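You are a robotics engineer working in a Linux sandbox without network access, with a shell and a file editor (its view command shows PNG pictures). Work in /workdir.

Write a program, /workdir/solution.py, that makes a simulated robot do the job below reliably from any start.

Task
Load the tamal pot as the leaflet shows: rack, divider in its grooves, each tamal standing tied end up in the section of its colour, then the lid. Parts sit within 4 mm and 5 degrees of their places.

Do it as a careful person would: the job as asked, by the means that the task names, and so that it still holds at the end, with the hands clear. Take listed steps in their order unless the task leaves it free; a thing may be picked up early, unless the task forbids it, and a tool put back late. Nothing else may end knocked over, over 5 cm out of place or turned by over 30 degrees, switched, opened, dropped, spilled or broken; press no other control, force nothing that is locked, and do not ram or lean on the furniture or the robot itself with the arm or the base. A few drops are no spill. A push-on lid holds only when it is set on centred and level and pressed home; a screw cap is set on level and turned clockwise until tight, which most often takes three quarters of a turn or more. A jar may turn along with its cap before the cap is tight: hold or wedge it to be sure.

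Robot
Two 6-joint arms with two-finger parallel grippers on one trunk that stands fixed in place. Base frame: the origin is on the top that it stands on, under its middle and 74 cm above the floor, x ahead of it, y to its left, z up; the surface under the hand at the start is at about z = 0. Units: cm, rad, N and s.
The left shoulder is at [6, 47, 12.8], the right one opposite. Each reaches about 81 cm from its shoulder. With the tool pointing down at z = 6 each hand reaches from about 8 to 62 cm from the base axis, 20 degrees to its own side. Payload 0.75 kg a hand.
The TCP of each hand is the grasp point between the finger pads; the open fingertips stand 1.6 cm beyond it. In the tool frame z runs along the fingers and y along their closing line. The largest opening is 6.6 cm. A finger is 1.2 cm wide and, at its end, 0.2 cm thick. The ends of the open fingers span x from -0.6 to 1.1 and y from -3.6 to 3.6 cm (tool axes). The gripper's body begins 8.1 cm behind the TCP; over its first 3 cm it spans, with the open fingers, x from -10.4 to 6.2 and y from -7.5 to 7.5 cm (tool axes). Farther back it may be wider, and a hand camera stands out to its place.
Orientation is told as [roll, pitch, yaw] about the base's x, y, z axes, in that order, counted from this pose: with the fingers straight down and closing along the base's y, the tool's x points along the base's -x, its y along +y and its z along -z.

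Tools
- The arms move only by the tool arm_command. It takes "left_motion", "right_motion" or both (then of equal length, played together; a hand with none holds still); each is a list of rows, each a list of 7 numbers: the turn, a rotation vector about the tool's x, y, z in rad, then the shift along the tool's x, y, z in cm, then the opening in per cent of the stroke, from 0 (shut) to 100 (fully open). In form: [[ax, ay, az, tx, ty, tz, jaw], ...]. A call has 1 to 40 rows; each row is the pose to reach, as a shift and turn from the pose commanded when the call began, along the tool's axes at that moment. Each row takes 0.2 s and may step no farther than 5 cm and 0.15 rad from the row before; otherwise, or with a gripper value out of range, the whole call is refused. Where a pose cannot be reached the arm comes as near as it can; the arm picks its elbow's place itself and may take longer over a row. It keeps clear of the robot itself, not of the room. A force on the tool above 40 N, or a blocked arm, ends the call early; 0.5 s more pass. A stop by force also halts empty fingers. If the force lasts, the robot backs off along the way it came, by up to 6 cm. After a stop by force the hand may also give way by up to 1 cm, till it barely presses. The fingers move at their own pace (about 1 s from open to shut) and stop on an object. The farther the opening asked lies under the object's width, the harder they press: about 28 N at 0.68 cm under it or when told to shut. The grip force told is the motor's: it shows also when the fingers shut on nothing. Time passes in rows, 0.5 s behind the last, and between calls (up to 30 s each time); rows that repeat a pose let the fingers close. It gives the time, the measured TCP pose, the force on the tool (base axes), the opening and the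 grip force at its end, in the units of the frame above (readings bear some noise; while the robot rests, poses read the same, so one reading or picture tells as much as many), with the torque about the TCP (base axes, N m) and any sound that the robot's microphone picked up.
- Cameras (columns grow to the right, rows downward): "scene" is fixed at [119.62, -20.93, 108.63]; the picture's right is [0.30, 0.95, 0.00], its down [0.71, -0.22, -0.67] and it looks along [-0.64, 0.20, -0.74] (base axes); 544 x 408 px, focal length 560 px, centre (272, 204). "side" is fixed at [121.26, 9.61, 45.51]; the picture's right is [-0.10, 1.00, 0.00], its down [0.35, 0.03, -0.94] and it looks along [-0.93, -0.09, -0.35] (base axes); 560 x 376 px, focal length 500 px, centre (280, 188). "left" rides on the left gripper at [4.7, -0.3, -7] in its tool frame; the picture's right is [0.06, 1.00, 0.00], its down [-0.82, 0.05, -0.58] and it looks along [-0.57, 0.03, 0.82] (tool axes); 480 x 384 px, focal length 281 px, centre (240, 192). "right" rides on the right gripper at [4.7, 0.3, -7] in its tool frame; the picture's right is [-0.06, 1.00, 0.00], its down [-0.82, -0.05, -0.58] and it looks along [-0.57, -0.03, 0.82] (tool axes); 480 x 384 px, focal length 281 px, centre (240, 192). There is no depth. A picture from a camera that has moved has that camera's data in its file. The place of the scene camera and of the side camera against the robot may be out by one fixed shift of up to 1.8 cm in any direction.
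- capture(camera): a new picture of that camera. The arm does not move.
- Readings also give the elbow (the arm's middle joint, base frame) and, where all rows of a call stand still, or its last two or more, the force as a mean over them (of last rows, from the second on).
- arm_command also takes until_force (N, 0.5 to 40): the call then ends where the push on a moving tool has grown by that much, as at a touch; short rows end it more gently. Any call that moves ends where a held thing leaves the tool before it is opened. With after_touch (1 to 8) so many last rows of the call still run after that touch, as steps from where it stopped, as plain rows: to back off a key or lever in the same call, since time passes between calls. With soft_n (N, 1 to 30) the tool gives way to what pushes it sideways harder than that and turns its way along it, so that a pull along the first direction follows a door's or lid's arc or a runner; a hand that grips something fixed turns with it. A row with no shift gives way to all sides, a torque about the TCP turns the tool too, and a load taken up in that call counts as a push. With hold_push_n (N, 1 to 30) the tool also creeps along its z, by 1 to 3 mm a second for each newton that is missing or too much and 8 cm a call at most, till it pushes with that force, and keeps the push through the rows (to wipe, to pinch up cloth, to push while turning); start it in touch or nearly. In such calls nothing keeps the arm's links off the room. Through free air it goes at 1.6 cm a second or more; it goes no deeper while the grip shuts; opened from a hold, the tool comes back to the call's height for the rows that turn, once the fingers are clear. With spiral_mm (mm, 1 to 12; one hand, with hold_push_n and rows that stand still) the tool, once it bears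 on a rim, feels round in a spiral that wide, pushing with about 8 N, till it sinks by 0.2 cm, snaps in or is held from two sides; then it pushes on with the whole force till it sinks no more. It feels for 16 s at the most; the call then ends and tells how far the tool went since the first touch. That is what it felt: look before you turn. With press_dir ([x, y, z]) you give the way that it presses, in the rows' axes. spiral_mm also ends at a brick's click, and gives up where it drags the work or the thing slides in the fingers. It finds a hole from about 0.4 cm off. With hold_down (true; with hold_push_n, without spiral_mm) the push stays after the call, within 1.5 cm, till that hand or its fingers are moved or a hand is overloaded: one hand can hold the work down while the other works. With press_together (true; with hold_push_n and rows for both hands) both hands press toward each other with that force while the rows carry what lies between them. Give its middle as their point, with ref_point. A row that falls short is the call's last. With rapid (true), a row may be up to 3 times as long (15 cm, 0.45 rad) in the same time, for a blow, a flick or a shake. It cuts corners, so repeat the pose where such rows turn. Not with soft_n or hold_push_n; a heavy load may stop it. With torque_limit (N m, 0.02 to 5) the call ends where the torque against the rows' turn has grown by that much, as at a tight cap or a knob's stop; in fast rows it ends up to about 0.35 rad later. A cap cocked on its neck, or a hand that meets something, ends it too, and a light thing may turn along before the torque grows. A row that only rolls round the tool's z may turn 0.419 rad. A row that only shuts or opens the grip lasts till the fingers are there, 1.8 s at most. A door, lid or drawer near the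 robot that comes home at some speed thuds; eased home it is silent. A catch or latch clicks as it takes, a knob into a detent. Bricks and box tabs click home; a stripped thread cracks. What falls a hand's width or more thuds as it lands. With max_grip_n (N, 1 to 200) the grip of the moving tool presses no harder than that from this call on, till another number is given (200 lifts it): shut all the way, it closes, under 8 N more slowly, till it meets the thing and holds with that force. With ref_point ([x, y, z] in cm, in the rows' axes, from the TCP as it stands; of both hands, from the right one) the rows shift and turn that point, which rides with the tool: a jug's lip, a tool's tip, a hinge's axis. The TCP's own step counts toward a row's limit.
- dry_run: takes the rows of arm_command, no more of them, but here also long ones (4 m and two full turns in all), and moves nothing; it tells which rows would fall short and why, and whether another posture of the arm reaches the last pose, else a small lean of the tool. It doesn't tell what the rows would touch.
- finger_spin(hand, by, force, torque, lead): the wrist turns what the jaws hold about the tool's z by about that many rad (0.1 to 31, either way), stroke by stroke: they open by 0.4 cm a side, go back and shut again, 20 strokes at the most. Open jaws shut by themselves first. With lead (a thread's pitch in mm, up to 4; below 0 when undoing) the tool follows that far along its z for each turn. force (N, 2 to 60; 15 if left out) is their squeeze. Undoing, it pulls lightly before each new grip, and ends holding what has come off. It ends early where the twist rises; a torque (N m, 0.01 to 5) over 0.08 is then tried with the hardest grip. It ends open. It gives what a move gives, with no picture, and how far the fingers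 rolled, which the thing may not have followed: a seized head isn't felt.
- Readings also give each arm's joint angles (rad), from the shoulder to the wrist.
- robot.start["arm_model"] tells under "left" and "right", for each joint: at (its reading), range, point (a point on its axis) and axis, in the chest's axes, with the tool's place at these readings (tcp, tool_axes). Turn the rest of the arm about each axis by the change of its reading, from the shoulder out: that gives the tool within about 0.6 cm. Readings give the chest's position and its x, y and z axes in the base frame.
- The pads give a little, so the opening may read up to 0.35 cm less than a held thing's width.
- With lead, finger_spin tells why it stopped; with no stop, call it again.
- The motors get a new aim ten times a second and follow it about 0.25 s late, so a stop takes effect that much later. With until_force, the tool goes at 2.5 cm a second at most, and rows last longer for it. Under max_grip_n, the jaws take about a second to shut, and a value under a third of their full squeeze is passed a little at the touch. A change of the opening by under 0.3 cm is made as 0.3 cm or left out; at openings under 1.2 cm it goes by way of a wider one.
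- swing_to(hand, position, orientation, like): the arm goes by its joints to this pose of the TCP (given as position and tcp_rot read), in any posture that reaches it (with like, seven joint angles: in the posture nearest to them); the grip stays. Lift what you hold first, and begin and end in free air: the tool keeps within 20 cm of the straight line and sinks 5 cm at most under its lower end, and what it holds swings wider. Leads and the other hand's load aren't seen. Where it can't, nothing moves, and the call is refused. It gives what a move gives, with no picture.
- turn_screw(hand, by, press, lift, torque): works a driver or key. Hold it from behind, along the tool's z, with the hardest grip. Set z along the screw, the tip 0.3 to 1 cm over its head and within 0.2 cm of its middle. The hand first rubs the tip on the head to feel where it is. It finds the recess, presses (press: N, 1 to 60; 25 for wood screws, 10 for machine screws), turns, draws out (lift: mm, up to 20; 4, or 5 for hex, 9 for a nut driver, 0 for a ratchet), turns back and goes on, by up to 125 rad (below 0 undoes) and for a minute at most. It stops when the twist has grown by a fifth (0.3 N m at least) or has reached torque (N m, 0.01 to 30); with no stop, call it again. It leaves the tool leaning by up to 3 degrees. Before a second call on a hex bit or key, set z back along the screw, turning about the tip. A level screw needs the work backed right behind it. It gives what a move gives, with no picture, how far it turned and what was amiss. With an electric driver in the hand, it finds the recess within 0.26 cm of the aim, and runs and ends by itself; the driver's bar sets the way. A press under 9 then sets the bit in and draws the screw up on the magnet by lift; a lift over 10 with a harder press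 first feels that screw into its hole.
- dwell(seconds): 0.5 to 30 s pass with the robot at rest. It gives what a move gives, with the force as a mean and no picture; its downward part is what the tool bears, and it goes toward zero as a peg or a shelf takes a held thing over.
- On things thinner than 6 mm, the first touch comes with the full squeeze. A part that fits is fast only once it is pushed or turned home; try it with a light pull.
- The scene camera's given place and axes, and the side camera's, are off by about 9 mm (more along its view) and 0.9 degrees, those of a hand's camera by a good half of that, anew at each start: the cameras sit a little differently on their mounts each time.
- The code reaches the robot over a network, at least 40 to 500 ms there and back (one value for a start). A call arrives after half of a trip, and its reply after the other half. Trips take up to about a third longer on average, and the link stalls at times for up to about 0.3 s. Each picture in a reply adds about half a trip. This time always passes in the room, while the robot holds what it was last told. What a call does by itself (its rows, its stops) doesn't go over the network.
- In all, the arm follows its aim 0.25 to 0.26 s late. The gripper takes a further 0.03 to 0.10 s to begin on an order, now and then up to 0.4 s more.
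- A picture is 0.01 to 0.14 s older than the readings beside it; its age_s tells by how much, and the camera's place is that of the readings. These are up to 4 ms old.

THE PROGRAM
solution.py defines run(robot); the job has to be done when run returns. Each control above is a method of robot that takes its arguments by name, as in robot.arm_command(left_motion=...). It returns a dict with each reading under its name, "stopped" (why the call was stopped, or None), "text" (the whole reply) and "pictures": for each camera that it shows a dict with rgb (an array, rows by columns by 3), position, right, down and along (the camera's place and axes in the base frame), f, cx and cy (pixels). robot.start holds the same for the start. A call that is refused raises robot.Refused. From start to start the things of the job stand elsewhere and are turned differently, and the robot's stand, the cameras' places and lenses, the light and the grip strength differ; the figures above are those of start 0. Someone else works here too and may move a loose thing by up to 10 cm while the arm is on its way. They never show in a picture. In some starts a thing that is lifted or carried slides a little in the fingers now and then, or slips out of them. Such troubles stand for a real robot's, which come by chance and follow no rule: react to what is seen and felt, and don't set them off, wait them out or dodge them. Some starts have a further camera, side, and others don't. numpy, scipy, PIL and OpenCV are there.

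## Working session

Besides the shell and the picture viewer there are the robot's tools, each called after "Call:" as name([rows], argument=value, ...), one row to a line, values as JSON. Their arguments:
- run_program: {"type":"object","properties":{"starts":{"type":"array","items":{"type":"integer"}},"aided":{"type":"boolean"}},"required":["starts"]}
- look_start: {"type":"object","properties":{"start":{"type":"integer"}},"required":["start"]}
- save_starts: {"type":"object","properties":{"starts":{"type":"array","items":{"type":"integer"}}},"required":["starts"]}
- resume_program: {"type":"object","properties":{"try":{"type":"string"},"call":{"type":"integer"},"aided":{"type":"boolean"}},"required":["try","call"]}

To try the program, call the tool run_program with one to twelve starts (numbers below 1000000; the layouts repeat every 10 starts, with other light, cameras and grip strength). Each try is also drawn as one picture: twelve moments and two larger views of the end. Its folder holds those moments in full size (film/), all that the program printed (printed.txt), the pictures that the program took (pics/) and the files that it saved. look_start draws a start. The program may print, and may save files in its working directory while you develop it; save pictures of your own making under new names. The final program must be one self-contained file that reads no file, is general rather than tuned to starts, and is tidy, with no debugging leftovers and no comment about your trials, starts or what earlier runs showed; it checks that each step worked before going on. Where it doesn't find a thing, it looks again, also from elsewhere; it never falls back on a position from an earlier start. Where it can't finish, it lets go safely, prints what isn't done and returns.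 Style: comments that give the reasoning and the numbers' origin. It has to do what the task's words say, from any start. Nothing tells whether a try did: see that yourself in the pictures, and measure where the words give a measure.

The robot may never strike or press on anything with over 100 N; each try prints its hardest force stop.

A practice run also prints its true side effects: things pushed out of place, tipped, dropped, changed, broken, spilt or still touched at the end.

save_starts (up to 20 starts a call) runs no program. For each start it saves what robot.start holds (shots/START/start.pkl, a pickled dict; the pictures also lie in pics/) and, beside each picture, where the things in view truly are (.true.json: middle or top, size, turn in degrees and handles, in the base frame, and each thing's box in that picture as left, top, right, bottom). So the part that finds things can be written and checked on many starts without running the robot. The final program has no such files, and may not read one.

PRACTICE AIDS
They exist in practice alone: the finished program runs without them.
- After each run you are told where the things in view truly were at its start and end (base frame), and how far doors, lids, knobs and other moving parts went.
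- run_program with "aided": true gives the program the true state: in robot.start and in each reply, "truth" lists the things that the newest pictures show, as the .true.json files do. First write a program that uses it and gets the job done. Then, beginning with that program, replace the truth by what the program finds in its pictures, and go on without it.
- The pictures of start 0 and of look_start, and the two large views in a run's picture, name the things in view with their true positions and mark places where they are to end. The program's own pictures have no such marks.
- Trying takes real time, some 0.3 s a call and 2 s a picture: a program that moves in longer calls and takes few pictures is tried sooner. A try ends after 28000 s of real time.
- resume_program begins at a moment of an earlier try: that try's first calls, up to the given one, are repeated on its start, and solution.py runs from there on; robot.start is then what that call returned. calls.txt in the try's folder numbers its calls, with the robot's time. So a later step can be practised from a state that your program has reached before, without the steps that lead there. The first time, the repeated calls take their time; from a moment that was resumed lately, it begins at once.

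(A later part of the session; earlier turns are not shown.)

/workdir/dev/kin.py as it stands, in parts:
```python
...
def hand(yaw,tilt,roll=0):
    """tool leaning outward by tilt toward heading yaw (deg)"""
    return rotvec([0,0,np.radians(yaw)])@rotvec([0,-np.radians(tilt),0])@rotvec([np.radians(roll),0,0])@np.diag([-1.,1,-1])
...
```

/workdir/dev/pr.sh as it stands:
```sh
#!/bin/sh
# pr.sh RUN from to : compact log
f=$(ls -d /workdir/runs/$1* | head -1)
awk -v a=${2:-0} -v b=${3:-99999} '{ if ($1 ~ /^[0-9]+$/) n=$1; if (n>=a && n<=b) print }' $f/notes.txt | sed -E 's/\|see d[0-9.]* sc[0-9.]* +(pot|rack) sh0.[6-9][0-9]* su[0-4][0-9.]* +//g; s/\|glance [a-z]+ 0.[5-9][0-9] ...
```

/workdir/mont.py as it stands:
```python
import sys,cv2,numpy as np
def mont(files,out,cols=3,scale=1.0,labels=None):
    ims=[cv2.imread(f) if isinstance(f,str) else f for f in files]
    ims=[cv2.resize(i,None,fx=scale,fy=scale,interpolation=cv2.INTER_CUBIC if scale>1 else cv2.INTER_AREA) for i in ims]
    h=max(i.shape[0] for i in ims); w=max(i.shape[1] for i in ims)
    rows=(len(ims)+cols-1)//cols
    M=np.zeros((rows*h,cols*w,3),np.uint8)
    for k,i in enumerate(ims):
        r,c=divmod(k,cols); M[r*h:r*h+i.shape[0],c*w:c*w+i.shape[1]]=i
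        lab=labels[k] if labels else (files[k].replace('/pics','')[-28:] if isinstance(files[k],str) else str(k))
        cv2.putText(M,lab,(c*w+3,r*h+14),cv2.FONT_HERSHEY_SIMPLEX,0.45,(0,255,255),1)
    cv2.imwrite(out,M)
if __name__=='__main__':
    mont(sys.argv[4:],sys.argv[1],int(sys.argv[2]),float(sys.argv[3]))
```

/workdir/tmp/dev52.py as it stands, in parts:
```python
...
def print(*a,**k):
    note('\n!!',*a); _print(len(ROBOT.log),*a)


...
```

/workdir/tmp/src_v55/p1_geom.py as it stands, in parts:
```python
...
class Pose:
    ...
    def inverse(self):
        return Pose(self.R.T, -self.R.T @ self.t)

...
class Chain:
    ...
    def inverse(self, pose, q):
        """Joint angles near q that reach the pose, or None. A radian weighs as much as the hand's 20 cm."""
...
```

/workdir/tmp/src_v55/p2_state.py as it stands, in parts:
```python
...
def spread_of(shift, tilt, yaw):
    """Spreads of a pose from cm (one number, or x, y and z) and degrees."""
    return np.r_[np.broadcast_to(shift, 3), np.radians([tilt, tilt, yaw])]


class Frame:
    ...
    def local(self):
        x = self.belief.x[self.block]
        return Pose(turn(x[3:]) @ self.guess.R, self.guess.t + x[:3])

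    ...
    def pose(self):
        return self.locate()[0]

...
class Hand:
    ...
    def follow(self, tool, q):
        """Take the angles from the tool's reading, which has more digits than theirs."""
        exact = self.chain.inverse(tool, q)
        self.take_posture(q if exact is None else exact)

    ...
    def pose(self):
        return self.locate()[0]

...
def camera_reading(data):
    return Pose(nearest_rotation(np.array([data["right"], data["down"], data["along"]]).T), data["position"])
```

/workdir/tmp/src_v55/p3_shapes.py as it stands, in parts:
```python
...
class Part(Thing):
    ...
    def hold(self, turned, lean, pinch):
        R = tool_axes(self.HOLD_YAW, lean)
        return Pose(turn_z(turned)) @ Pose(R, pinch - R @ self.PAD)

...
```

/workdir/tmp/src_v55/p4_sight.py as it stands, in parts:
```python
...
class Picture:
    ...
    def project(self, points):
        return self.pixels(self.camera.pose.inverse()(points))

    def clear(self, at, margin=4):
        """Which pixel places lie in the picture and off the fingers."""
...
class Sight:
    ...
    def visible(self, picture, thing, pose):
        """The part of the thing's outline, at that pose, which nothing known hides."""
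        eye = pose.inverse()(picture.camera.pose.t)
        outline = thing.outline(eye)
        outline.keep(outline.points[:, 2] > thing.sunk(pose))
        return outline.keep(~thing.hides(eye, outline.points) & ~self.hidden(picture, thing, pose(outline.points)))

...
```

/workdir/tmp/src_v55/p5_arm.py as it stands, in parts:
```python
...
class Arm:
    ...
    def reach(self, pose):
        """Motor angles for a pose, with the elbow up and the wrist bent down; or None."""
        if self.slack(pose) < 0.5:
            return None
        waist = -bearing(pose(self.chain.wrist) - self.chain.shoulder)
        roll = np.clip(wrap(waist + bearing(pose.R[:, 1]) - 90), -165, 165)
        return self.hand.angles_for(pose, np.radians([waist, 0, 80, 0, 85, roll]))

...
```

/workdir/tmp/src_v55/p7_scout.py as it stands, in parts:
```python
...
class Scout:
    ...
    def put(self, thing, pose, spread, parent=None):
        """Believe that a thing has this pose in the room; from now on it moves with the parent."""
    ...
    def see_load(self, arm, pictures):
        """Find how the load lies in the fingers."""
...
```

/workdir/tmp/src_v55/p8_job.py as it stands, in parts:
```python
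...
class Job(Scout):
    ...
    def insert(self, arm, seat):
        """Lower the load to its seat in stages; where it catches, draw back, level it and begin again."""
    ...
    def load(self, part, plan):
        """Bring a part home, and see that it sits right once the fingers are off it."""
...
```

```bash
cd /workdir && OPENBLAS_NUM_THREADS=1 python3 - <<'E'
import pickle
D=pickle.load(open('runs/058_start92/log.pkl','rb'))
def leaf(r):
    return [(x['centre'],x.get('tilt')) for x in (r.get('truth') or []) if x['name']=='leaflet'][:1]
for i,(name,k,r) in enumerate(D['log'][:34],1):
    print(i,name,k.get('camera',''),[s for s in ('left','right') if s+'_motion' in k],r.get('t'),leaf(r),r.get('right_elbow'),r.get('right_position'),r.get('right_force'))
E
W=200 dev/pr.sh 058_start92 20 34; python3 mont.py tmp/m.png 2 1.2 runs/058_start92/pics/000_scene.png runs/058_start92/pics/000_side.png $(ls runs/058_start92/film/*.png | sed -n 2,3p)
```

```text
1 swing_to  [] 25.6 [([22.0, -28.2, 14.4], 3)] [18.99, -28.43, 33.3] [34.69, -5.96, 24.51] [0.9, 1.4, 0.1]
2 swing_to  [] 26.8 [([22.0, -28.2, 14.4], 3)] [17.89, -29.89, 35.2] [33.71, -7.27, 23.91] [3.2, 5.4, 1.7]
3 arm_command  ['right'] 31.4 [([22.0, -28.2, 14.4], 3)] [11.8, -34.2, 40.0] [24.11, -7.34, 24.38] [1.0, 0.3, -0.2]
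4 capture right [] None [([22.0, -28.2, 14.4], 3)] None None None
5 arm_command  ['right'] 34.7 [([22.0, -28.2, 14.4], 3)] [5.2, -48.1, 43.4] [23.7, -16.71, 26.06] [0.4, 0.6, 0.3]
6 capture right [] None [([22.0, -28.2, 14.4], 3)] None None None
7 arm_command  ['right'] 38.2 [([22.0, -28.2, 14.4], 3)] [7.4, -42.49, 43.0] [18.19, -11.91, 29.52] [-1.0, -1.9, -1.7]
8 capture right [] None [([22.0, -28.2, 14.4], 3)] None None None
9 arm_command  ['left'] 46.9 [([22.0, -28.2, 14.4], 3)] [7.4, -42.39, 43.0] [18.19, -11.86, 29.68] [-0.4, -0.3, -0.4]
10 capture left [] None [([22.0, -28.2, 14.4], 3)] None None None
11 arm_command  ['left'] 50.2 [([22.0, -28.2, 14.4], 3)] [7.39, -42.5, 43.0] [18.19, -11.86, 29.69] [0.3, 0.5, 0.1]
12 capture left [] None [([22.0, -28.2, 14.4], 3)] None None None
13 arm_command  ['left'] 54.4 [([22.0, -28.2, 14.4], 3)] [7.39, -42.5, 43.0] [18.19, -11.85, 29.71] [-0.7, 0.2, 0.1]
14 capture left [] None [([22.0, -28.2, 14.4], 3)] None None None
15 capture scene [] None [([22.0, -28.2, 14.4], 3)] None None None
16 arm_command  ['left'] 64.3 [([22.0, -28.2, 14.4], 3)] [7.39, -42.5, 43.0] [18.2, -11.85, 29.73] [-0.2, -0.3, -0.4]
17 capture left [] None [([22.0, -28.2, 14.4], 3)] None None None
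18 arm_command  ['left'] 70.2 [([22.0, -28.2, 14.4], 3)] [7.39, -42.5, 43.0] [18.18, -11.86, 29.72] [-0.3, 0.0, 0.3]
19 capture left [] None [([22.0, -28.2, 14.4], 3)] None None None
20 arm_command  ['left'] 90.5 [([22.0, -28.2, 14.4], 3)] [7.39, -42.5, 43.0] [18.18, -11.86, 29.74] [-0.1, -0.1, -0.3]
21 capture left [] None [([22.0, -28.2, 14.4], 3)] None None None
22 arm_command  ['left'] 99.0 [([22.0, -28.2, 14.4], 3)] [7.39, -42.5, 43.0] [18.18, -11.86, 29.74] [1.2, -0.8, -0.1]
23 capture left [] None [([22.0, -28.2, 14.4], 3)] None None None
24 capture scene [] None [([22.0, -28.2, 14.4], 3)] None None None
25 arm_command  ['right'] 105.2 [([22.0, -28.2, 14.4], 3)] [13.9, -40.39, 41.61] [38.12, -22.43, 20.94] [-0.5, -0.5, -0.8]
26 capture right [] None [([22.0, -28.2, 14.4], 3)] None None None
27 arm_command  ['left'] 110.1 [([22.0, -28.2, 14.4], 3)] [13.9, -40.39, 41.61] [38.14, -22.42, 20.99] [-0.1, -0.1, 0.0]
28 capture left [] None [([22.0, -28.2, 14.4], 3)] None None None
29 arm_command  ['right'] 113.9 [([20.7, -28.3, 14.2], 6)] [14.11, -41.2, 41.71] [42.63, -17.71, 17.06] [0.8, 1.6, -0.4]
30 capture right [] None [([20.7, -28.3, 14.2], 6)] None None None
31 arm_command  ['right'] 116.2 [([20.7, -28.3, 14.2], 6)] [12.0, -43.1, 42.49] [41.0, -20.91, 16.8] [-1.4, 0.9, 0.1]
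32 capture right [] None [([20.7, -28.3, 14.2], 6)] None None None
33 capture scene [] None [([20.7, -28.3, 14.2], 6)] None None None
34 arm_command  ['right'] 120.6 [([20.7, -28.3, 14.2], 6)] [14.5, -38.8, 40.99] [37.25, -19.22, 21.13] [-2.1, -1.5, -1.1]
21 |see d0.29 sc0.61 sh0.72 su1.9 |see d0.15 sc0.52 sh0.72 su1.1 |see d0.16 sc0.59 sh0.80 su1.1 |see d0.13 sc0.65 sh0.39 su0.5 |see d0.12 sc0.66 sh0.45 su2.7 |see d0.12 sc0.60 sh0.72 su2.3 |see d0.13 
23 |see d0.23 sc0.56 sh0.83 su1.2 |see d0.13 sc0.54 sh0.82 su0.7 |see d0.13 sc0.40 sh0.71 su0.3 |see d0.12 sc0.70 sh0.76 su1.1 |see d0.11 sc0.70 sh0.59 su1.0 |see d0.10 sc0.64 sh0.72 su2.1 |see d0.10 
24 |glance leaflet 0.60
== rack risk 0.3 right yaw 60 lean 25 seat 150 [ 43.4 -17.91 1.2 ]
30 |see d0.26 sc0.25 rack NO
32 |see d0.28 sc0.30 rack NO 
TROUBLE 
!! the rack is no longer where it was.
33 |glance rack 0.46 |disc rack sc0.71 [ 41.27 -13.29] sh0.71 su0.4 |glance leaflet 0.66
```

View /workdir/tmp/m.png

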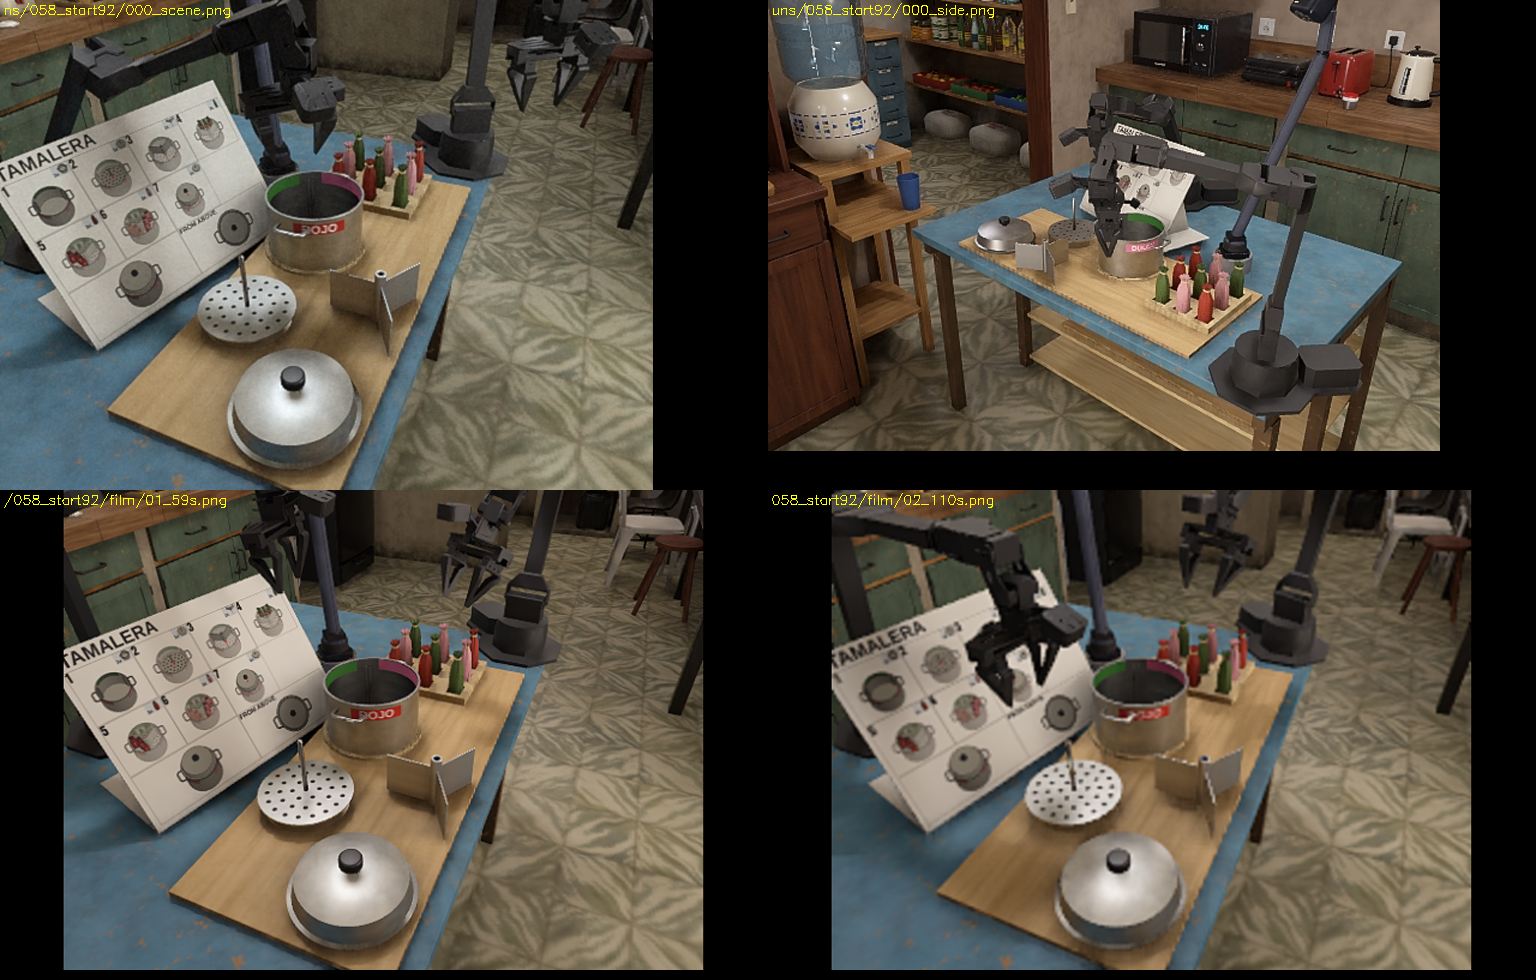

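```bash
cd /workdir && cat dev/state.py dev/freeze.py dev/wrap.py dev/note.py; cat tmp/p1.py; sed -n 260,345p src/p4_sight.py
```

```text
"""state.get(RUN, n): replays a logged try up to call n with its own solution (or src) and gives (G, job, log)"""
import sys,pickle,glob,os,io,contextlib,numpy as np
class End(BaseException): pass
class Refused(Exception): pass
def side_of(k): return 'left' if 'left_motion' in k or k.get('hand')=='left' else 'right'
class Mock:
    Refused=Refused
    def __init__(s,D,upto,hook=None): s.D=D; s.start=D['start']; s.log=[]; s.upto=upto; s.last=D['start']; s.hook=hook; s.extra=0
    def __getattr__(s,name):
        def call(**kw):
            L=s.D['log']
            if s.hook: s.hook()
            if len(s.log)>=min(s.upto,len(L)): raise End
            if name=='capture':
                while len(s.log)<len(L) and L[len(s.log)][0]!='capture':
                    s.log.append(L[len(s.log)])
                    if not isinstance(s.log[-1][2],str): s.last=s.log[-1][2]
                if len(s.log)>=len(L): raise End
            n,k,r=L[len(s.log)]
            if name!='capture' and n=='capture' and s.extra<12:
                s.extra+=1; return dict(s.last,stopped=None)
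            s.extra=0
            if n!=name or k.get('camera')!=kw.get('camera'): print('DIVERGED at',len(s.log)+1,n,name,file=sys.stderr); raise End
            s.log.append((n,k,r))
            if isinstance(r,str): raise Refused(r)
            if name!='capture': s.last=r
            return r
        return call
def load(name,src=None):
    run=sorted(glob.glob(f'/workdir/runs/{name}*'))[0]
    D=pickle.load(open(run+'/log.pkl','rb')); src=src or run+'/solution.py'
    G={}; exec(compile(open(src).read().split('# ---- development wrapper')[0],src,'exec'),G)
    return G,D
def get(name,upto=10**6,src=None,quiet=True):
    G,D=load(name,src)
    G['ECHO']=not quiet; M=G['ROBOT']=Mock(D,upto); job=G['thaw'](M) if 'thaw' in G else G['Job'](M)
    with contextlib.redirect_stdout(io.StringIO() if quiet else sys.stdout):
        try:
            if 'thaw' not in G: job.begin()
            job.work()
        except End: pass
        except G['Failed'] as e: print('failed',e,file=sys.stderr)
    return G,job,D
"""freeze.py RUN CALL: replays a logged try and writes tmp/st_RUN_CALL.py, a snippet that restores the job's state"""
import sys,pickle,io,base64,zlib
sys.path.insert(0,'/workdir/dev'); import state
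name,n=sys.argv[1],int(sys.argv[2])
G,job,D=state.get(name,n)
assert len(G['ROBOT'].log)==n,len(G['ROBOT'].log)
for a in job.arms: a.__dict__.pop('reply',None)
class P(pickle.Pickler):
    def persistent_id(s,o):
        if o is G['ROBOT']: return 'ROBOT'
        if isinstance(o,type) and G.get(o.__name__) is o and o.__module__=='builtins': return o.__name__
b=io.BytesIO(); P(b).dump(job)
open(f'/workdir/tmp/st_{name}_{n}.py','w').write('\n_STATE=%r\n'%base64.b64encode(zlib.compress(b.getvalue())).decode())
print('ok',len(b.getvalue()),[p.name for p in job.done])


# ---- development wrapper: logs every call so that it can be replayed offline
import pickle as _pk, time as _tm, traceback as _tb
class _Logged:
    def __init__(s,robot): s._r=robot; s.start=robot.start; s.Refused=robot.Refused; s.log=[]
    def __getattr__(s,name):
        f=getattr(s._r,name)
        def call(**kw):
            try: r=f(**kw)
            except s.Refused as e:
                s.log.append((name,kw,'REFUSED '+str(e))); print('REFUSED',name,str(e)[:120]); raise
            s.log.append((name,kw,r))
            if r.get('stopped'): print('STOP',r['stopped'].split(';')[0])
            return r
        return call
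_run=run
def run(robot):
    global ROBOT
    ROBOT=L=_Logged(robot); t=_tm.process_time()
    try: _run(L)
    except Exception: print(_tb.format_exc())
    finally:
        print('calls',len(L.log),'cpu %.0f'%(_tm.process_time()-t))
        open('notes.txt','w').write(''.join(_notes)+'\n')
        _pk.dump(dict(start=dict(robot.start),log=[(n,k,r if isinstance(r,str) else dict(r)) for n,k,r in L.log]),open('log.pkl','wb'))

np.set_printoptions(precision=2,suppress=True,linewidth=200)
_seen=[-1]; _notes=[]; _print=print
def note(*a):
    n=len(ROBOT.log)
    if n!=_seen[0]: _notes.append('\n%d'%n); _seen[0]=n
    _notes.append(' '+' '.join(map(str,a)))
    if globals().get('ECHO'): _print(''.join(_notes),end=''); _notes.clear()
def print(*a,**k):
    note('\n!!',*a); _print(len(ROBOT.log),*a)
import sys,pickle,glob,io,time,numpy as np,base64,zlib
np.set_printoptions(precision=2,suppress=True,linewidth=160)
src='/workdir/tmp/dev52.py'; G={}; exec(compile(open(src).read().split('# ---- development wrapper')[0],src,'exec'),G); G['ECHO']=False
globals().update({k:v for k,v in G.items() if not k.startswith('__') and k!='print'})
class U(pickle.Unpickler):
    def persistent_load(s,k): return None if k=='ROBOT' else G[k]
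def thawed(name):
    S={}; exec(open(f'/workdir/tmp/st_{name}.py').read(),S); return U(io.BytesIO(zlib.decompress(base64.b64decode(S['_STATE'])))).load()
def show(pl,stray): return ('risk %.0f %s h %.1f tool'%(pl.risk,pl.arm.side,pl.hold(stray.PAD)[2])+str((stray.pose@pl.hold).R[:,2])+' end %s tilt %.0f'%(pl.end.t,pl.end.tilt)) if pl.arm else 'NONE'
            for other in taken:
                table[:, norm((pose.t + shifts - other.pose.t)[:, :2]) < thing.GIRTH + other.GIRTH] = 0
            # Slack makes the top flat; its middle is the answer.
            i, j = np.unravel_index(table.argmax(), table.shape)
            near = (table >= 0.97 * table[i, j]) & (norm(shifts - shifts[j]) < 2.5 * step) \
                & (np.abs(np.arange(len(yaws)) - i) <= 2)[:, None]
            rows, columns = np.nonzero(near)
            pose = Pose(turn_z(yaws[rows].mean()) @ pose.R, pose.t + shifts[columns].mean(axis=0))
            if slack == 1 or coarse:
                return table[i, j], pose
            reach, swing = 3 * step, min(swing, 2 * turn_step)

    def scan(self, picture, thing, centre, reach, yaw=0.0, count=3):
        """The best separate matches of a standing thing anywhere within reach of a place, best first."""
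        eye = picture.camera.pose.t
        tile = min(reach, 0.11 * norm(centre - eye) + 2)
        line = np.arange(-np.ceil(reach / tile), np.ceil(reach / tile) + 1) * 1.4 * tile
        places = np.array([(centre[0] + x, centre[1] + y, thing.GROUND) for x in line for y in line
                           if np.hypot(x, y) < reach + 0.3 * tile])
        at = picture.project(places + 4 * UP)
        edge = 0.7 * picture.f * tile / norm(places - eye)[:, None]
        in_view = np.all((at > -edge) & (at < picture.size + edge), axis=1)
        taken = [other for other in self.things if other is not thing]
        found = [self.search(picture, thing, Pose(turn_z(yaw), place), tile, thing.SYMMETRY / 2, True, taken)
                 for place in places[in_view]]
        found = sorted(found, key=lambda match: -match[0])[:2 * count]
        found = [self.search(picture, thing, pose, 0.15 * tile, min(thing.SYMMETRY, 60 / thing.SPAN), taken=taken)
                 for _, pose in found]
        best = []
        for score, pose in sorted(found, key=lambda match: -match[0]):
            if all(norm(pose.t - other.t) > 3 for _, other in best):
                best.append((score, pose))
        return best[:count]

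    def best(self, pictures, thing, poses, shifts, slack, cost=0.0):
        """The best match in all pictures of one of the poses at one of the shifts: (score, pose).

        The cost, by pose and shift, decides between matches that are nearly as good.
        """
        table = np.mean([[self.scores(picture, thing, pose, shifts, slack) for pose in poses] for picture in pictures], axis=0)
        i, j = np.unravel_index((table * (1 - cost)).argmax(), table.shape)
        return table[i, j], poses[i].shifted(shifts[j])

    def climb(self, pictures, thing, pose, slack):
        """Shift and turn a pose about its middle, in steps that suit the slack, as long as the match improves."""
        step = 0.15 * slack
        shifts = step * grid(*[range(-2, 3)] * 3)
        for _ in range(6):
            axes = pose.R.T[:2 + (thing.SPAN > 1 and thing.SYMMETRY > 0)]
            poses = [pose] + [pose.swung(axis * step / max(3.5, thing.SPAN), thing.middle(pose)) for axis in (*axes, *-axes)]
            cost = 0.002 * (norm(shifts) / step + (np.arange(len(poses)) > 0)[:, None])
            before, (score, pose) = pose, self.best(pictures, thing, poses, shifts, slack, cost)
            if np.allclose(pose.t, before.t):
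                break
        return score, pose

    def husk_poses(self, pictures, tamal, centre, reach):
        """Rough poses for a tamal in any attitude: along the space that all pictures show in its colour."""
        line, heights = np.arange(-reach, reach, 0.5), np.arange(0.5, 18, 0.5)
        cells = grid(centre[0] + line, centre[1] + line, heights)
        husk = np.array([picture.husks[tamal.number][picture.cells(picture.project(cells))] > 0.5 for picture in pictures])
        some = np.flatnonzero(husk[..., 0].sum(axis=0) >= 2)
        # A picture tells nothing of a cell that is hidden, or that lies before a known tamal of that colour.
        known = np.reshape([(*other.pose(z * UP), 2.2) for other in self.things for z in range(1, 11)
                            if other.name == tamal.name], (-1, 4))
        tells = np.array([picture.clear(picture.project(cells[some])) & ~self.hidden(picture, tamal, cells[some])
                          & ~passes(picture.camera.pose.t, cells[some], known, beyond=True) for picture in pictures])
        solid = np.zeros(len(cells), bool)
        solid[some] = (tells.sum(axis=0) >= 2) & np.all(husk[:, some, 1] | ~tells, axis=0)
        labels = ndimage.label(ndimage.binary_dilation(solid.reshape(len(line), len(line), -1)))[0].ravel() * solid
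        sizes = np.bincount(labels)
        for label in [k for k in np.argsort(-sizes) if k and sizes[k] > 25][:3]:
            lump = cells[labels == label]
            middle, longest = long_axis(lump)
            for axis in (longest, -longest, UP):
                # Either all of it shows, or only the tied end.
                top = np.percentile((lump - middle) @ axis, 97)
                yield from (pointing(axis, middle - back * axis) for back in (4.5, tamal.HEIGHT - top))
            # Views from nearly one side draw the lump out toward them; a lying tamal is then one of its layers.
            for z in np.arange(lump[:, 2].min() + 1, lump[:, 2].max(), 3):
                middle, longest = long_axis(lump[np.abs(lump[:, 2] - z) < 1.1])
                yield from (pointing(axis, middle - 4.5 * axis) for axis in (longest, -longest))

    def fallen_poses(self, pictures, part):
        """Rough poses for a steel part that may have come to lie at any height below where it was last known."""
        last, line = part.pose, np.arange(-6, 6.1, 0.8)
```

```bash
cd /workdir && sed -n 345,440p src/p4_sight.py; cat > tmp/q1.py <<'E'
import sys,copy,cv2,numpy as np
sys.path.insert(0,'/workdir/dev'); import state
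G,job,D=state.get('058_start90',73)
G['ECHO']=True; G['_notes'].clear()
arm=[a for a in job.arms if a.load][0]; print(arm.side,arm.load.name,180-arm.load.frame.local.inverse().tilt)
data=D['log'][73][2]['pictures'][arm.side]
x,P=job.belief.x.copy(),job.belief.P.copy()
import pickle
loc=copy.copy(vars(arm.load.frame))
for f in ['own','145','146','172','193','214','239','261']:
    job.belief.x,job.belief.P=x.copy(),P.copy()
    d=dict(data) if f=='own' else dict(data,rgb=cv2.imread(f'runs/057_start90/pics/{f}_right.png')[...,::-1].copy())
    pic=G['Picture'](d,arm.hand.camera,arm.fingers)
    print('\n',f,end=''); print(' ->',job.see_load(arm,[pic]))
E
OPENBLAS_NUM_THREADS=1 python3 tmp/q1.py
```

```text
        last, line = part.pose, np.arange(-6, 6.1, 0.8)
        tilts = [np.radians(tilt) * heading(way) for tilt in (14, 28) for way in range(0, 360, 45)] + [0 * UP]
        for z in np.arange(last.t[2], 0, -1.2):
            level = Pose(turn_z(last.yaw), (*last.t[:2], z))
            poses = [level.swung(tilt, part.middle(level)) for tilt in tilts]
            yield self.best(pictures, part, poses, grid(line, line, [0]), 4)[1]

    def possible(self, tamal, pose):
        """Whether a tamal's core, at that pose, passes through no known thing. A match on a known tamal is that one."""
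        for other in self.things:
            low, high = (other.pose.inverse() @ pose)([0.9 * UP, 9.3 * UP])
            twin = other.name == tamal.name and norm(tamal.middle(pose) - other.middle(other.pose)) < tamal.GIRTH
            if other is not tamal and (twin or other.first_hit(low, np.array([high - low]))[0] < 1):
                return False
        return True

    def hunt(self, pictures, part, centre, reach):
        """The best match of a part in any attitude, in pictures from several sides."""
        rough = self.husk_poses(pictures, part, centre, reach) if isinstance(part, Tamal) else self.fallen_poses(pictures, part)
        matches = [(0.0, pose) for pose in (part.pose, part.origin, *rough) if pose]
        for slack, turns, keep in ((4, [0], 4), (2, [0], 2), (1, {0, part.SYMMETRY / 2}, 1)):
            matches = [self.climb(pictures, part, pose @ Pose(turn_z(by)), slack) for _, pose in matches for by in turns]
            if isinstance(part, Tamal):
                matches = [(score * self.possible(part, pose), pose) for score, pose in matches]
            # Few things come to rest on their heads, so that takes a clearly better match.
            matches = sorted(matches, key=lambda match: -match[0] * (0.85 if match[1].tilt > 120 else 1))[:keep]
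        return Match(*matches[0], pictures)

    def measure(self, picture, thing, pose, reach):
        """Pair outline points with what is found within reach (pixels) of them."""
        outline = self.visible(picture, thing, pose)
        at, _, depth = self.drawn(picture, outline.keep(outline.kind < HUSK), pose)
        if thing is picture.fingers:
            outline.keep(np.all((at > 4) & (at < picture.size - 5), axis=1))
        else:
            outline.keep(picture.clear(at) & (depth > 1))
        at, normals, depth = self.drawn(picture, outline, pose)
        edge, dot = outline.kind != DOT, outline.kind == DOT
        found, good = at.copy(), np.zeros(len(at), bool)
        if edge.any():
            offset, strength = picture.find_edges(at[edge], normals[edge], outline.kind[edge], reach)
            found[edge] += offset[:, None] * normals[edge]
            good[edge] = strength > picture.FAINT
        if dot.any():
            found[dot], darkness = picture.find_dots(at[dot], self.HOLE * picture.f / depth[dot])
            good[dot] = darkness > 0.15
        # A dot is measured twice, along both axes of the picture.
        rows = np.r_[np.flatnonzero(good), np.flatnonzero(good & dot)]
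        normals[dot] = [1, 0]
        normals = normals[rows]
        normals[good.sum():] = [0, 1]
        return dict(thing=thing, points=outline.points[rows], found=found[rows], normals=normals,
                    curve=outline.curve[rows], dot=dot[rows], expected=len(at) + dot.sum(),
                    near=np.maximum(1.2, thing.ROUGH * picture.f / depth[rows]))

    def misses(self, picture, pairs):
        """The pixel misses of the pairs, and how each unknown would shrink them."""
        camera, camera_twists = picture.camera.locate()
        pose, twists = pairs["thing"].frame.locate()
        points = pose(pairs["points"])
        seen = camera.inverse()(points)
        normals = pairs["normals"]
        miss = np.sum((pairs["found"] - picture.pixels(seen)) * normals, axis=1)
        way = np.c_[normals, -np.sum(normals * seen[:, :2], axis=1) / seen[:, 2]] * picture.f / seen[:, 2:]
        way = way @ camera.R.T
        return miss, np.c_[np.cross(points, way), way] @ (twists - camera_twists)

    def fit(self, picture, thing, pose):
        """Update the belief from a thing's outline near that pose.

        Gives the share of the outline that matches, and by how many spreads the belief had to move.
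        """
        belief = self.belief
        prior, certainty = belief.x.copy(), np.linalg.inv(belief.P)
        for reach, tolerance in ((5.0, 4.0), (3.0, 1.5), (2.0, 1.0)):
            pairs = self.measure(picture, thing, pose, reach)
            if len(pairs["points"]) < 9:
                return 0.0, 0.0
            for iteration in range(4):
                miss, J = self.misses(picture, pairs)
                # The guess may lie far from the belief, so at first no pair counts as an outlier.
                trust = np.ones(len(miss)) if reach == 5.0 and iteration == 0 else 1 / (1 + (miss / tolerance) ** 2) ** 2
                weight = trust / np.where(pairs["dot"], 0.4, 0.6) ** 2
                A = certainty + J.T @ (weight[:, None] * J)
                b = certainty @ (prior - belief.x) + J.T @ (weight * miss)
                # Blur shifts a whole edge alike, by some 0.4 pixels: many points on it don't average that out.
                for curve in set(pairs["curve"][~pairs["dot"]]):
                    w = weight * (pairs["curve"] == curve)
                    common = 1 / (w.sum() + 1 / 0.4 ** 2)
                    A -= common * np.outer(w @ J, w @ J)
                    b -= common * (w @ J) * (w @ miss)
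                belief.x += np.linalg.solve(A, b)
            pose = thing.pose
        belief.P = np.linalg.inv(A)
        share = np.sum(np.abs(self.misses(picture, pairs)[0]) < pairs["near"]) / (pairs["expected"] + 4)
        return share, np.sqrt((belief.x - prior) @ certainty @ (belief.x - prior))
left divider 30.527699291651857

 own
73 |load sc0.50 ang0 [-0.09  0.    0.05] divider sh0.82 su0.8  -> 0.8205128205128205

 145 |load sc0.27 ang8 [-1.01 -0.    0.46] -> False

 146 |load sc0.26 ang6 [-1.2  -0.    0.11] -> False

 172 |load sc0.25 ang7 [-0.99 -0.   -0.12] -> False

 193 |load sc0.27 ang12 [-0.55  0.    0.66] -> False

 214 |load sc0.25 ang11 [-0.65  0.    0.48] -> False

 239 |load sc0.25 ang10 [-0.83 -0.    0.36] -> False

 261 |load sc0.25 ang5 [-1.39 -0.   -0.01] -> False
```

```bash
cd /workdir && cat src/p5_arm.py src/p2_state.py
```

```text
# ---------------------------------------------------------------- the arms

def eased(count):
    """Steps from just above 0 to 1 that start and stop gently."""
    return (1 - np.cos(np.pi * np.arange(1, count + 1) / count)) / 2


class Arm:
    """Leads a hand to true poses, making up for its joints' friction and droop."""
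    FRICTION = np.array([4.8, 10.0, 7.0, 2.5, 3.0, 4.0]) / 1000    # rad by which a moving joint trails its aim
    DROOP = np.array([0, 0.33, 0.3, 0.2, 0.2, 0]) / 1000           # rad per cm of lever
    STROKE, ROW = 6.6, 0.2
    # Balls (x, y, z, radius) in the tool's frame that cover a finger, with y from its gripping face,
    # and the rest of the hand: rail, camera, bracket and motors.
    FINGER = np.array([(0.45, 0.0, 1.1, 0.5), (0.35, 0.1, 0.2, 0.8), (0.3, 0.45, -1.2, 1.15), (0.3, 1.3, -3.4, 1.9),
                       (0, 2.4, -6.0, 2.8)])
    PALM = np.array([(0, -5.5, -9.8, 2.3), (0, 0, -10.0, 3.0), (0, 5.5, -9.8, 2.3), (4.6, 0, -8.3, 1.8),
                     (-7.6, 0, -10.3, 3.0), (-4.0, 0, -12.0, 3.0), (0, 0, -14.5, 3.6)])
    HAND_BALLS = 2 * len(FINGER) + len(PALM)

    def __init__(self, robot, belief, side):
        self.robot, self.side = robot, side
        self.hand = Hand(belief, robot.start, side)
        self.chain, self.fingers = self.hand.chain, Fingers(self.hand)
        self.opening, self.bias = self.hand.gap, np.zeros(6)
        self.aim = None                     # the commanded pose
        self.force = 0.0                    # on the tool, when it last came to rest
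        self.load = self.load_gap = None    # the part that the fingers closed on, and their gap then
        self.shunned = []                   # postures that it didn't get to, though its hand was empty

    @property
    def pose(self):
        return self.hand.pose

    @property
    def holding(self):
        return bool(self.load) and self.hand.gap > self.load_gap / 2

    def balls(self, q, gap):
        """Balls that cover the whole arm at these motor angles, the hand's first."""
        tool, joints, axes = self.chain.forward(q + self.hand.errors(q))
        finger = self.FINGER + [0, gap / 2, 0, 0]
        hand = np.vstack([finger, finger * [1, -1, 1, 1], self.PALM])
        shoulder, elbow, wrist = joints[[1, 2, 4]]
        # The upper arm's bar ends 6 cm behind the elbow; nothing may reach across the hollow under it either.
        bend = shoulder + turn(-0.2 * axes[1]) @ (elbow - shoulder)
        links = [np.c_[np.linspace(a, b, 8), np.full(8, radius)]
                 for a, b, radius in ((shoulder, bend, 3.0), (shoulder, elbow, 0.0), (elbow, wrist, 3.4))]
        return np.vstack([np.c_[tool(hand[:, :3]), hand[:, 3]], *links])

    def slack(self, pose):
        """How far the arm is from full stretch."""
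        return self.chain.length - norm(pose(self.chain.wrist) - self.chain.shoulder)

    def reach(self, pose):
        """Motor angles for a pose, with the elbow up and the wrist bent down; or None."""
        if self.slack(pose) < 0.5:
            return None
        waist = -bearing(pose(self.chain.wrist) - self.chain.shoulder)
        roll = np.clip(wrap(waist + bearing(pose.R[:, 1]) - 90), -165, 165)
        return self.hand.angles_for(pose, np.radians([waist, 0, 80, 0, 85, roll]))

    def fix_aim(self):
        """Rows count from the commanded pose, which no reading tells; a short swing up or inward sets it."""
        here = self.chain.forward(self.hand.q)[0]
        inward = unit((self.chain.shoulder - here.t) * [1, 1, 0])
        for up, pull in ((1.5, 0), (1, 2), (0, 2), (1, -2), (0, 0), (-1, 1)):
            aim = here.shifted(up * UP + pull * inward)
            if self.slack(aim) < min(1.0, self.slack(here)):
                continue
            try:
                self.hand.read(self.robot.swing_to(
                    hand=self.side, position=aim.t.tolist(), like=np.insert(self.hand.q, 2, 0.0).tolist(),
                    orientation=Rotation.from_matrix(aim.R @ FINGERS_DOWN).as_euler("xyz").tolist()))
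            except self.robot.Refused:
                continue
            self.aim = aim
            return
        self.aim = here

    def send(self, poses, **options):
        steps = [self.aim.inverse() @ pose for pose in poses]
        rows = [np.r_[turn_vector(step.R), step.t, min(100.0, 100 * self.opening / self.STROKE)].tolist() for step in steps]
        try:
            reply = self.robot.arm_command(**{self.side + "_motion": rows}, **options)
        except self.robot.Refused as refusal:
            trouble = f"refused: {refusal}"
        else:
            self.hand.read(reply)
            self.reply = reply  #D
            self.aim, self.force = poses[-1], norm(np.array(reply[self.side + "_force"]))
            short = "out of reach" in reply["text"] or norm(self.aim.t - tool_reading(reply, self.side).t) > 5
            trouble = reply["stopped"] or short and "left short of its aim"
        if trouble:
            self.fix_aim()
            raise Failed(f"the {self.side} arm was {trouble.split(';')[0]}")

    def play(self, aims, **options):
        """Send joint aims as rows, of which a call takes 40."""
        poses = [self.chain.forward(q)[0] for q in aims]
        for first in range(0, len(poses), 40):
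            self.send(poses[first:first + 40], **options)

    def route(self, start, q, goal, speed=18.0):
        """Motor angles, a row apart, along a straight line on which the hand turns about the upright; or None."""
        swing = wrap(bearing(goal.R[:, 1]) - bearing(start.R[:, 1]))
        for yaw in (swing, swing - 360 * np.sign(swing)) if abs(swing) > 20 else (swing,):
            end = Pose(turn_z(-yaw) @ goal.R, goal.t)
            # A row may turn 0.15 rad; easing in and out makes the fastest row 1.6 times the mean.
            turning = np.hypot(np.radians(yaw), norm(turn_vector(start.R.T @ end.R)))
            count = int(np.ceil(1.6 * max(norm(goal.t - start.t) / (speed * self.ROW), turning / 0.115, 0.1)))
            angles = [q]
            for part in eased(count):
                pose = start.toward(end, part)
                next_q = self.hand.angles_for(Pose(turn_z(yaw * part) @ pose.R, pose.t), angles[-1])
                if next_q is None or np.abs(next_q - angles[-1]).max() > 0.45:
                    break
                angles.append(next_q)
            else:
                return np.array(angles[1:])
        return None

    def swing(self, q, goal):
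        """Motor angles, a row apart, that take each joint straight to its goal; or None."""
        end = self.reach(goal)
        if end is None:
            return None
        count = int(np.ceil(np.abs(end - q) @ [1.6, 1.6, 1.2, 1, 1, 1] / 0.085)) + 1
        return q + (end - q) * eased(count)[:, None]

    def drive(self, angles, learn=True, **options):
        """Run through motor angles. Each aim leads its joint by the friction, and lets off at the end."""
        q = self.hand.q
        lead, aims = np.zeros(6), []
        for target in angles:
            lead = np.clip(lead + 6 * (target - q), -self.FRICTION, self.FRICTION)
            rest = target + self.bias - self.DROOP * self.hand.levers(target)
            aims.append(rest + lead)
            q = target
        try:
            self.play(aims + [aims[-1]] * 2 + [rest], **options)
        except Failed:
            if not self.load:
                self.shunned.append(q)
            raise
        # Friction alone reads up to 7 N. A hand that is held up would only learn to press ever harder.
        if learn and self.force < 12:
            # A joint that was pushed shows where its friction band lies; the arm's tremor allows only half a step.
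            pushed = np.abs(lead) > 0.6 * self.FRICTION
            step = np.clip(q - self.hand.q, -0.02, 0.02) * np.where(pushed, 0.5, 0.2)
            self.bias = np.clip(self.bias + step, -0.03, 0.03)      # three times the greatest friction

    def move(self, *goals, speed=18.0, **options):
        start, q, legs = self.pose, self.hand.q, []
        for goal in goals:
            legs.append(self.route(start, q, goal, speed))
            if legs[-1] is None:
                raise Failed(f"the {self.side} arm can't reach {goal.t.round(1)}")
            start, q = goal, legs[-1][-1]
        self.drive(np.vstack(legs), **options)

    def settle(self, goal, point=(0, 0, 0), within=0.1, tries=8):
        """Correct until a point of the tool's frame is that near its place, seen from above."""
        for _ in range(tries):
            miss = goal(point) - self.pose(point)
            askew = np.degrees(norm(turn_vector(goal.R @ self.pose.R.T)))
            if norm(miss[:2]) < within and abs(miss[2]) < 2.5 * within and askew < 0.5:
                return True
            self.move(goal, speed=5.0)
        return False

    def grip(self, opening, force=200.0):
        self.opening = opening
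        self.send([self.aim] * 3, max_grip_n=force)
        return self.hand.gap

    def look(self):
        data = self.robot.capture(camera=self.side)["pictures"][self.side]
        self.hand.follow(camera_reading(data) @ self.hand.mount.inverse(), self.hand.q)
        return Picture(data, self.hand.camera, self.fingers)


# ---------------------------------------------------------------- what is known, and how well

class Belief:
    """One Gaussian over all unknowns: the joints' errors, the cameras' seats and the things' poses.

    Every picture refines it (an iterated Kalman filter), so looking at a thing of known shape
    both finds that thing and calibrates the arm that carries the camera.
    """

    def __init__(self):
        self.x, self.P = np.zeros(0), np.zeros((0, 0))

    def add(self, spread):
        block = slice(len(self.x), len(self.x) + len(spread))
        self.x, self.P = np.pad(self.x, (0, len(spread))), np.pad(self.P, (0, len(spread)))
        self.forget(block, spread)
        return block

    def forget(self, block, spread):
        self.x[block], self.P[block], self.P[:, block] = 0, 0, 0
        self.P[block, block] = np.diag(np.square(spread))

    def fade(self, block, keep, spread):
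        """Let a block drift: it keeps that share of its value and tends toward the given spread."""
        self.x[block] *= keep
        self.P[block] *= keep
        self.P[:, block] *= keep
        self.P[block, block] += np.diag(np.square(spread)) * (1 - keep ** 2)


def spread_of(shift, tilt, yaw):
    """Spreads of a pose from cm (one number, or x, y and z) and degrees."""
    return np.r_[np.broadcast_to(shift, 3), np.radians([tilt, tilt, yaw])]


class Frame:
    """An uncertain pose in the room, or on its parent: a hand or another frame."""

    def __init__(self, belief, pose, spread, parent=None):
        self.belief, self.block = belief, belief.add(spread)
        self.seat(pose, spread, parent)

    def seat(self, pose, spread, parent=None):
        self.guess, self.parent = pose, parent
        self.belief.forget(self.block, spread)

    def reorient(self, R, spread):
        """Take these axes, and keep what is known of the place."""
        self.guess = Pose(R, self.guess.t)
        self.belief.forget(slice(self.block.start + 3, self.block.stop), spread[3:])

    @contextlib.contextmanager
    def supposed(self, pose):
        """For the sake of a plan, let it stand at that pose in the room."""
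        kept, self.guess, self.parent = (self.guess, self.parent), pose, None
        yield
        self.guess, self.parent = kept

    def loosen(self, spread):
        self.belief.P[self.block, self.block] += np.diag(np.square(spread))

    @property
    def local(self):
        x = self.belief.x[self.block]
        return Pose(turn(x[3:]) @ self.guess.R, self.guess.t + x[:3])

    @property
    def pose(self):
        return self.locate()[0]

    def locate(self):
        """The pose in the room, and the twist (turn, shift at the origin) that each unknown gives it."""
        above, twists = self.parent.locate() if self.parent else (Pose(), np.zeros((6, len(self.belief.x))))
        pose = above @ self.local
        twists[:, self.block] = np.block([[np.zeros((3, 3)), above.R], [above.R, np.cross(pose.t, above.R.T).T]])
        return pose, twists


class Camera(Frame):
    """Each has a colour cast of its own, for which the board's wood is the yardstick."""
    wood = np.tile([0.55, -0.85], (10, 1))      # samples of its chroma; at first, the usual one


class Hand:
    """Where a hand truly is, given its motors' readings q.

    The tool lies up to 6 degrees from where it is read. That is modelled per joint as a fixed
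    offset, a sag that grows with the weight's lever, and a rest that holds only near one posture.
    """
    OFFSET = np.radians([1.0, 1.5, 1.5, 2.0, 2.0, 2.0])
    SAG = np.radians([0.01, 0.02, 0.03, 0.08, 0.08, 0.01])      # per cm of lever
    REST = np.radians([0.12, 0.15, 0.2, 0.4, 0.4, 0.3])

    def __init__(self, belief, start, side):
        self.belief, self.side, self.chain = belief, side, Chain(start, side)
        self.offset, self.sag, self.rest = (belief.add(s) for s in (self.OFFSET, self.SAG, self.REST))
        self.q = self.chain.at
        self.read(start)
        self.mount = tool_reading(start, side).inverse() @ camera_reading(start["pictures"][side])
        # The camera sits a third of a degree off its given place, 3.5 mm across its view and twice that along it.
        self.camera = Camera(belief, self.mount, spread_of(0.55, 0.35, 0.35), self)

    def read(self, reply):
        self.gap = reply[self.side + "_finger_gap"]
        self.follow(tool_reading(reply, self.side), np.array(reply[self.side + "_joint angles"])[Chain.JOINTS])

    def follow(self, tool, q):
        """Take the angles from the tool's reading, which has more digits than theirs."""
        exact = self.chain.inverse(tool, q)
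        self.take_posture(q if exact is None else exact)

    def take_posture(self, q):
        self.belief.fade(self.rest, np.exp(-norm(q - self.q) / 2.0), self.REST)
        self.q = q

    def levers(self, q):
        """Gravity's lever about each joint; the weight is taken to lie at the last joint."""
        _, points, axes = self.chain.forward(q)
        return np.sum(np.cross(points[5] - points, -UP) * axes, axis=1)

    def errors(self, q):
        x = self.belief.x
        return x[self.offset] + x[self.sag] * self.levers(q) + x[self.rest]

    def locate(self):
        pose, points, axes = self.chain.forward(self.q + self.errors(self.q))
        per_joint = np.vstack([axes.T, np.cross(points, axes).T])
        twists = np.zeros((6, len(self.belief.x)))
        twists[:, self.offset] = twists[:, self.rest] = per_joint
        twists[:, self.sag] = per_joint * self.levers(self.q)
        return pose, twists

    @property
    def pose(self):
        return self.locate()[0]

    def angles_for(self, pose, near):
        """The motor readings at which the tool truly has this pose, or None."""
        q = self.chain.inverse(pose, near)
        return None if q is None else q - self.errors(q - self.errors(q))


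def camera_reading(data):
    return Pose(nearest_rotation(np.array([data["right"], data["down"], data["along"]]).T), data["position"])
```

```bash
cd /workdir && cat > tmp/q2.py <<'E'
import sys,copy,cv2,json,numpy as np
sys.path.insert(0,'/workdir/dev'); import state
G,job,D=state.get('058_start90',60)
globals().update({k:v for k,v in G.items() if not k.startswith('__') and k!='print'})
G['ECHO']=True; G['_notes'].clear()
arm=job.arms[1]; part=job.divider
x,P=job.belief.x.copy(),job.belief.P.copy()
ims=[]
for f,lean in [('145',25),('172',30),('193',35),('214',15),('239',25),('261',25)]:
    job.belief.x,job.belief.P=x.copy(),P.copy()
    d=json.load(open(f'runs/057_start90/pics/{f}_right.json')); d['rgb']=cv2.imread(f'runs/057_start90/pics/{f}_right.png')[...,::-1].copy()
    tool=camera_reading(d)@arm.hand.mount.inverse()
    arm.hand.follow(tool,arm.reach(tool)); arm.hand.gap=0.11
    lean=5*round((180-arm.pose.tilt)/5)
    part.origin=arm.pose@part.hold(0,lean,part.PINCH).inverse()
    job.put(part,part.origin,spread_of(0.15,1.5,1.5),arm.hand); arm.load=part
    pic=Picture(d,arm.hand.camera,arm.fingers)
    print('\n',f,'lean %.1f'%(180-arm.pose.tilt),part.pose.t,end=''); print(' ->',job.see_load(arm,[pic]))
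    im=cv2.resize(d['rgb'][...,::-1],None,fx=1.5,fy=1.5,interpolation=cv2.INTER_CUBIC).copy()
    o=job.sight.visible(pic,part,part.pose); at=pic.project(part.pose(o.points)); cl=pic.clear(at)
    for a,c in zip(at,cl): cv2.circle(im,tuple(np.rint((a+.5)*1.5).astype(int).tolist()),2,(0,255,0) if c else (0,0,255),-1)
    ims.append(im)
sys.path.insert(0,'/workdir'); from mont import mont
mont(ims,'tmp/m.png',3,0.8)
E
OPENBLAS_NUM_THREADS=1 python3 tmp/q2.py
```

```text
 145 lean 29.4 [49.7  -4.74  3.36] |load sc0.30 ang1 [-0.  0. -0.] -> False

 172 lean 24.7 [49.96 -4.68  2.96] |load sc0.28 ang1 [ 0.28 -0.   -0.35] -> False

 193 lean 25.0 [49.85 -4.56  3.35] |load sc0.28 ang0 [0.4  0.   0.15] -> False

 214 lean 24.8 [49.95 -4.72  3.3 ] |load sc0.28 ang1 [0.31 0.   0.19] -> False

 239 lean 24.9 [49.31 -4.67  3.16] |load sc0.25 ang1 [0.22 0.   0.01] -> False

 261 lean 29.9 [49.34 -4.61  3.11] |load sc0.32 ang4 [-0.4  -0.    0.11] divider sh0.52 su2.1  -> 0.5217391304347826
```

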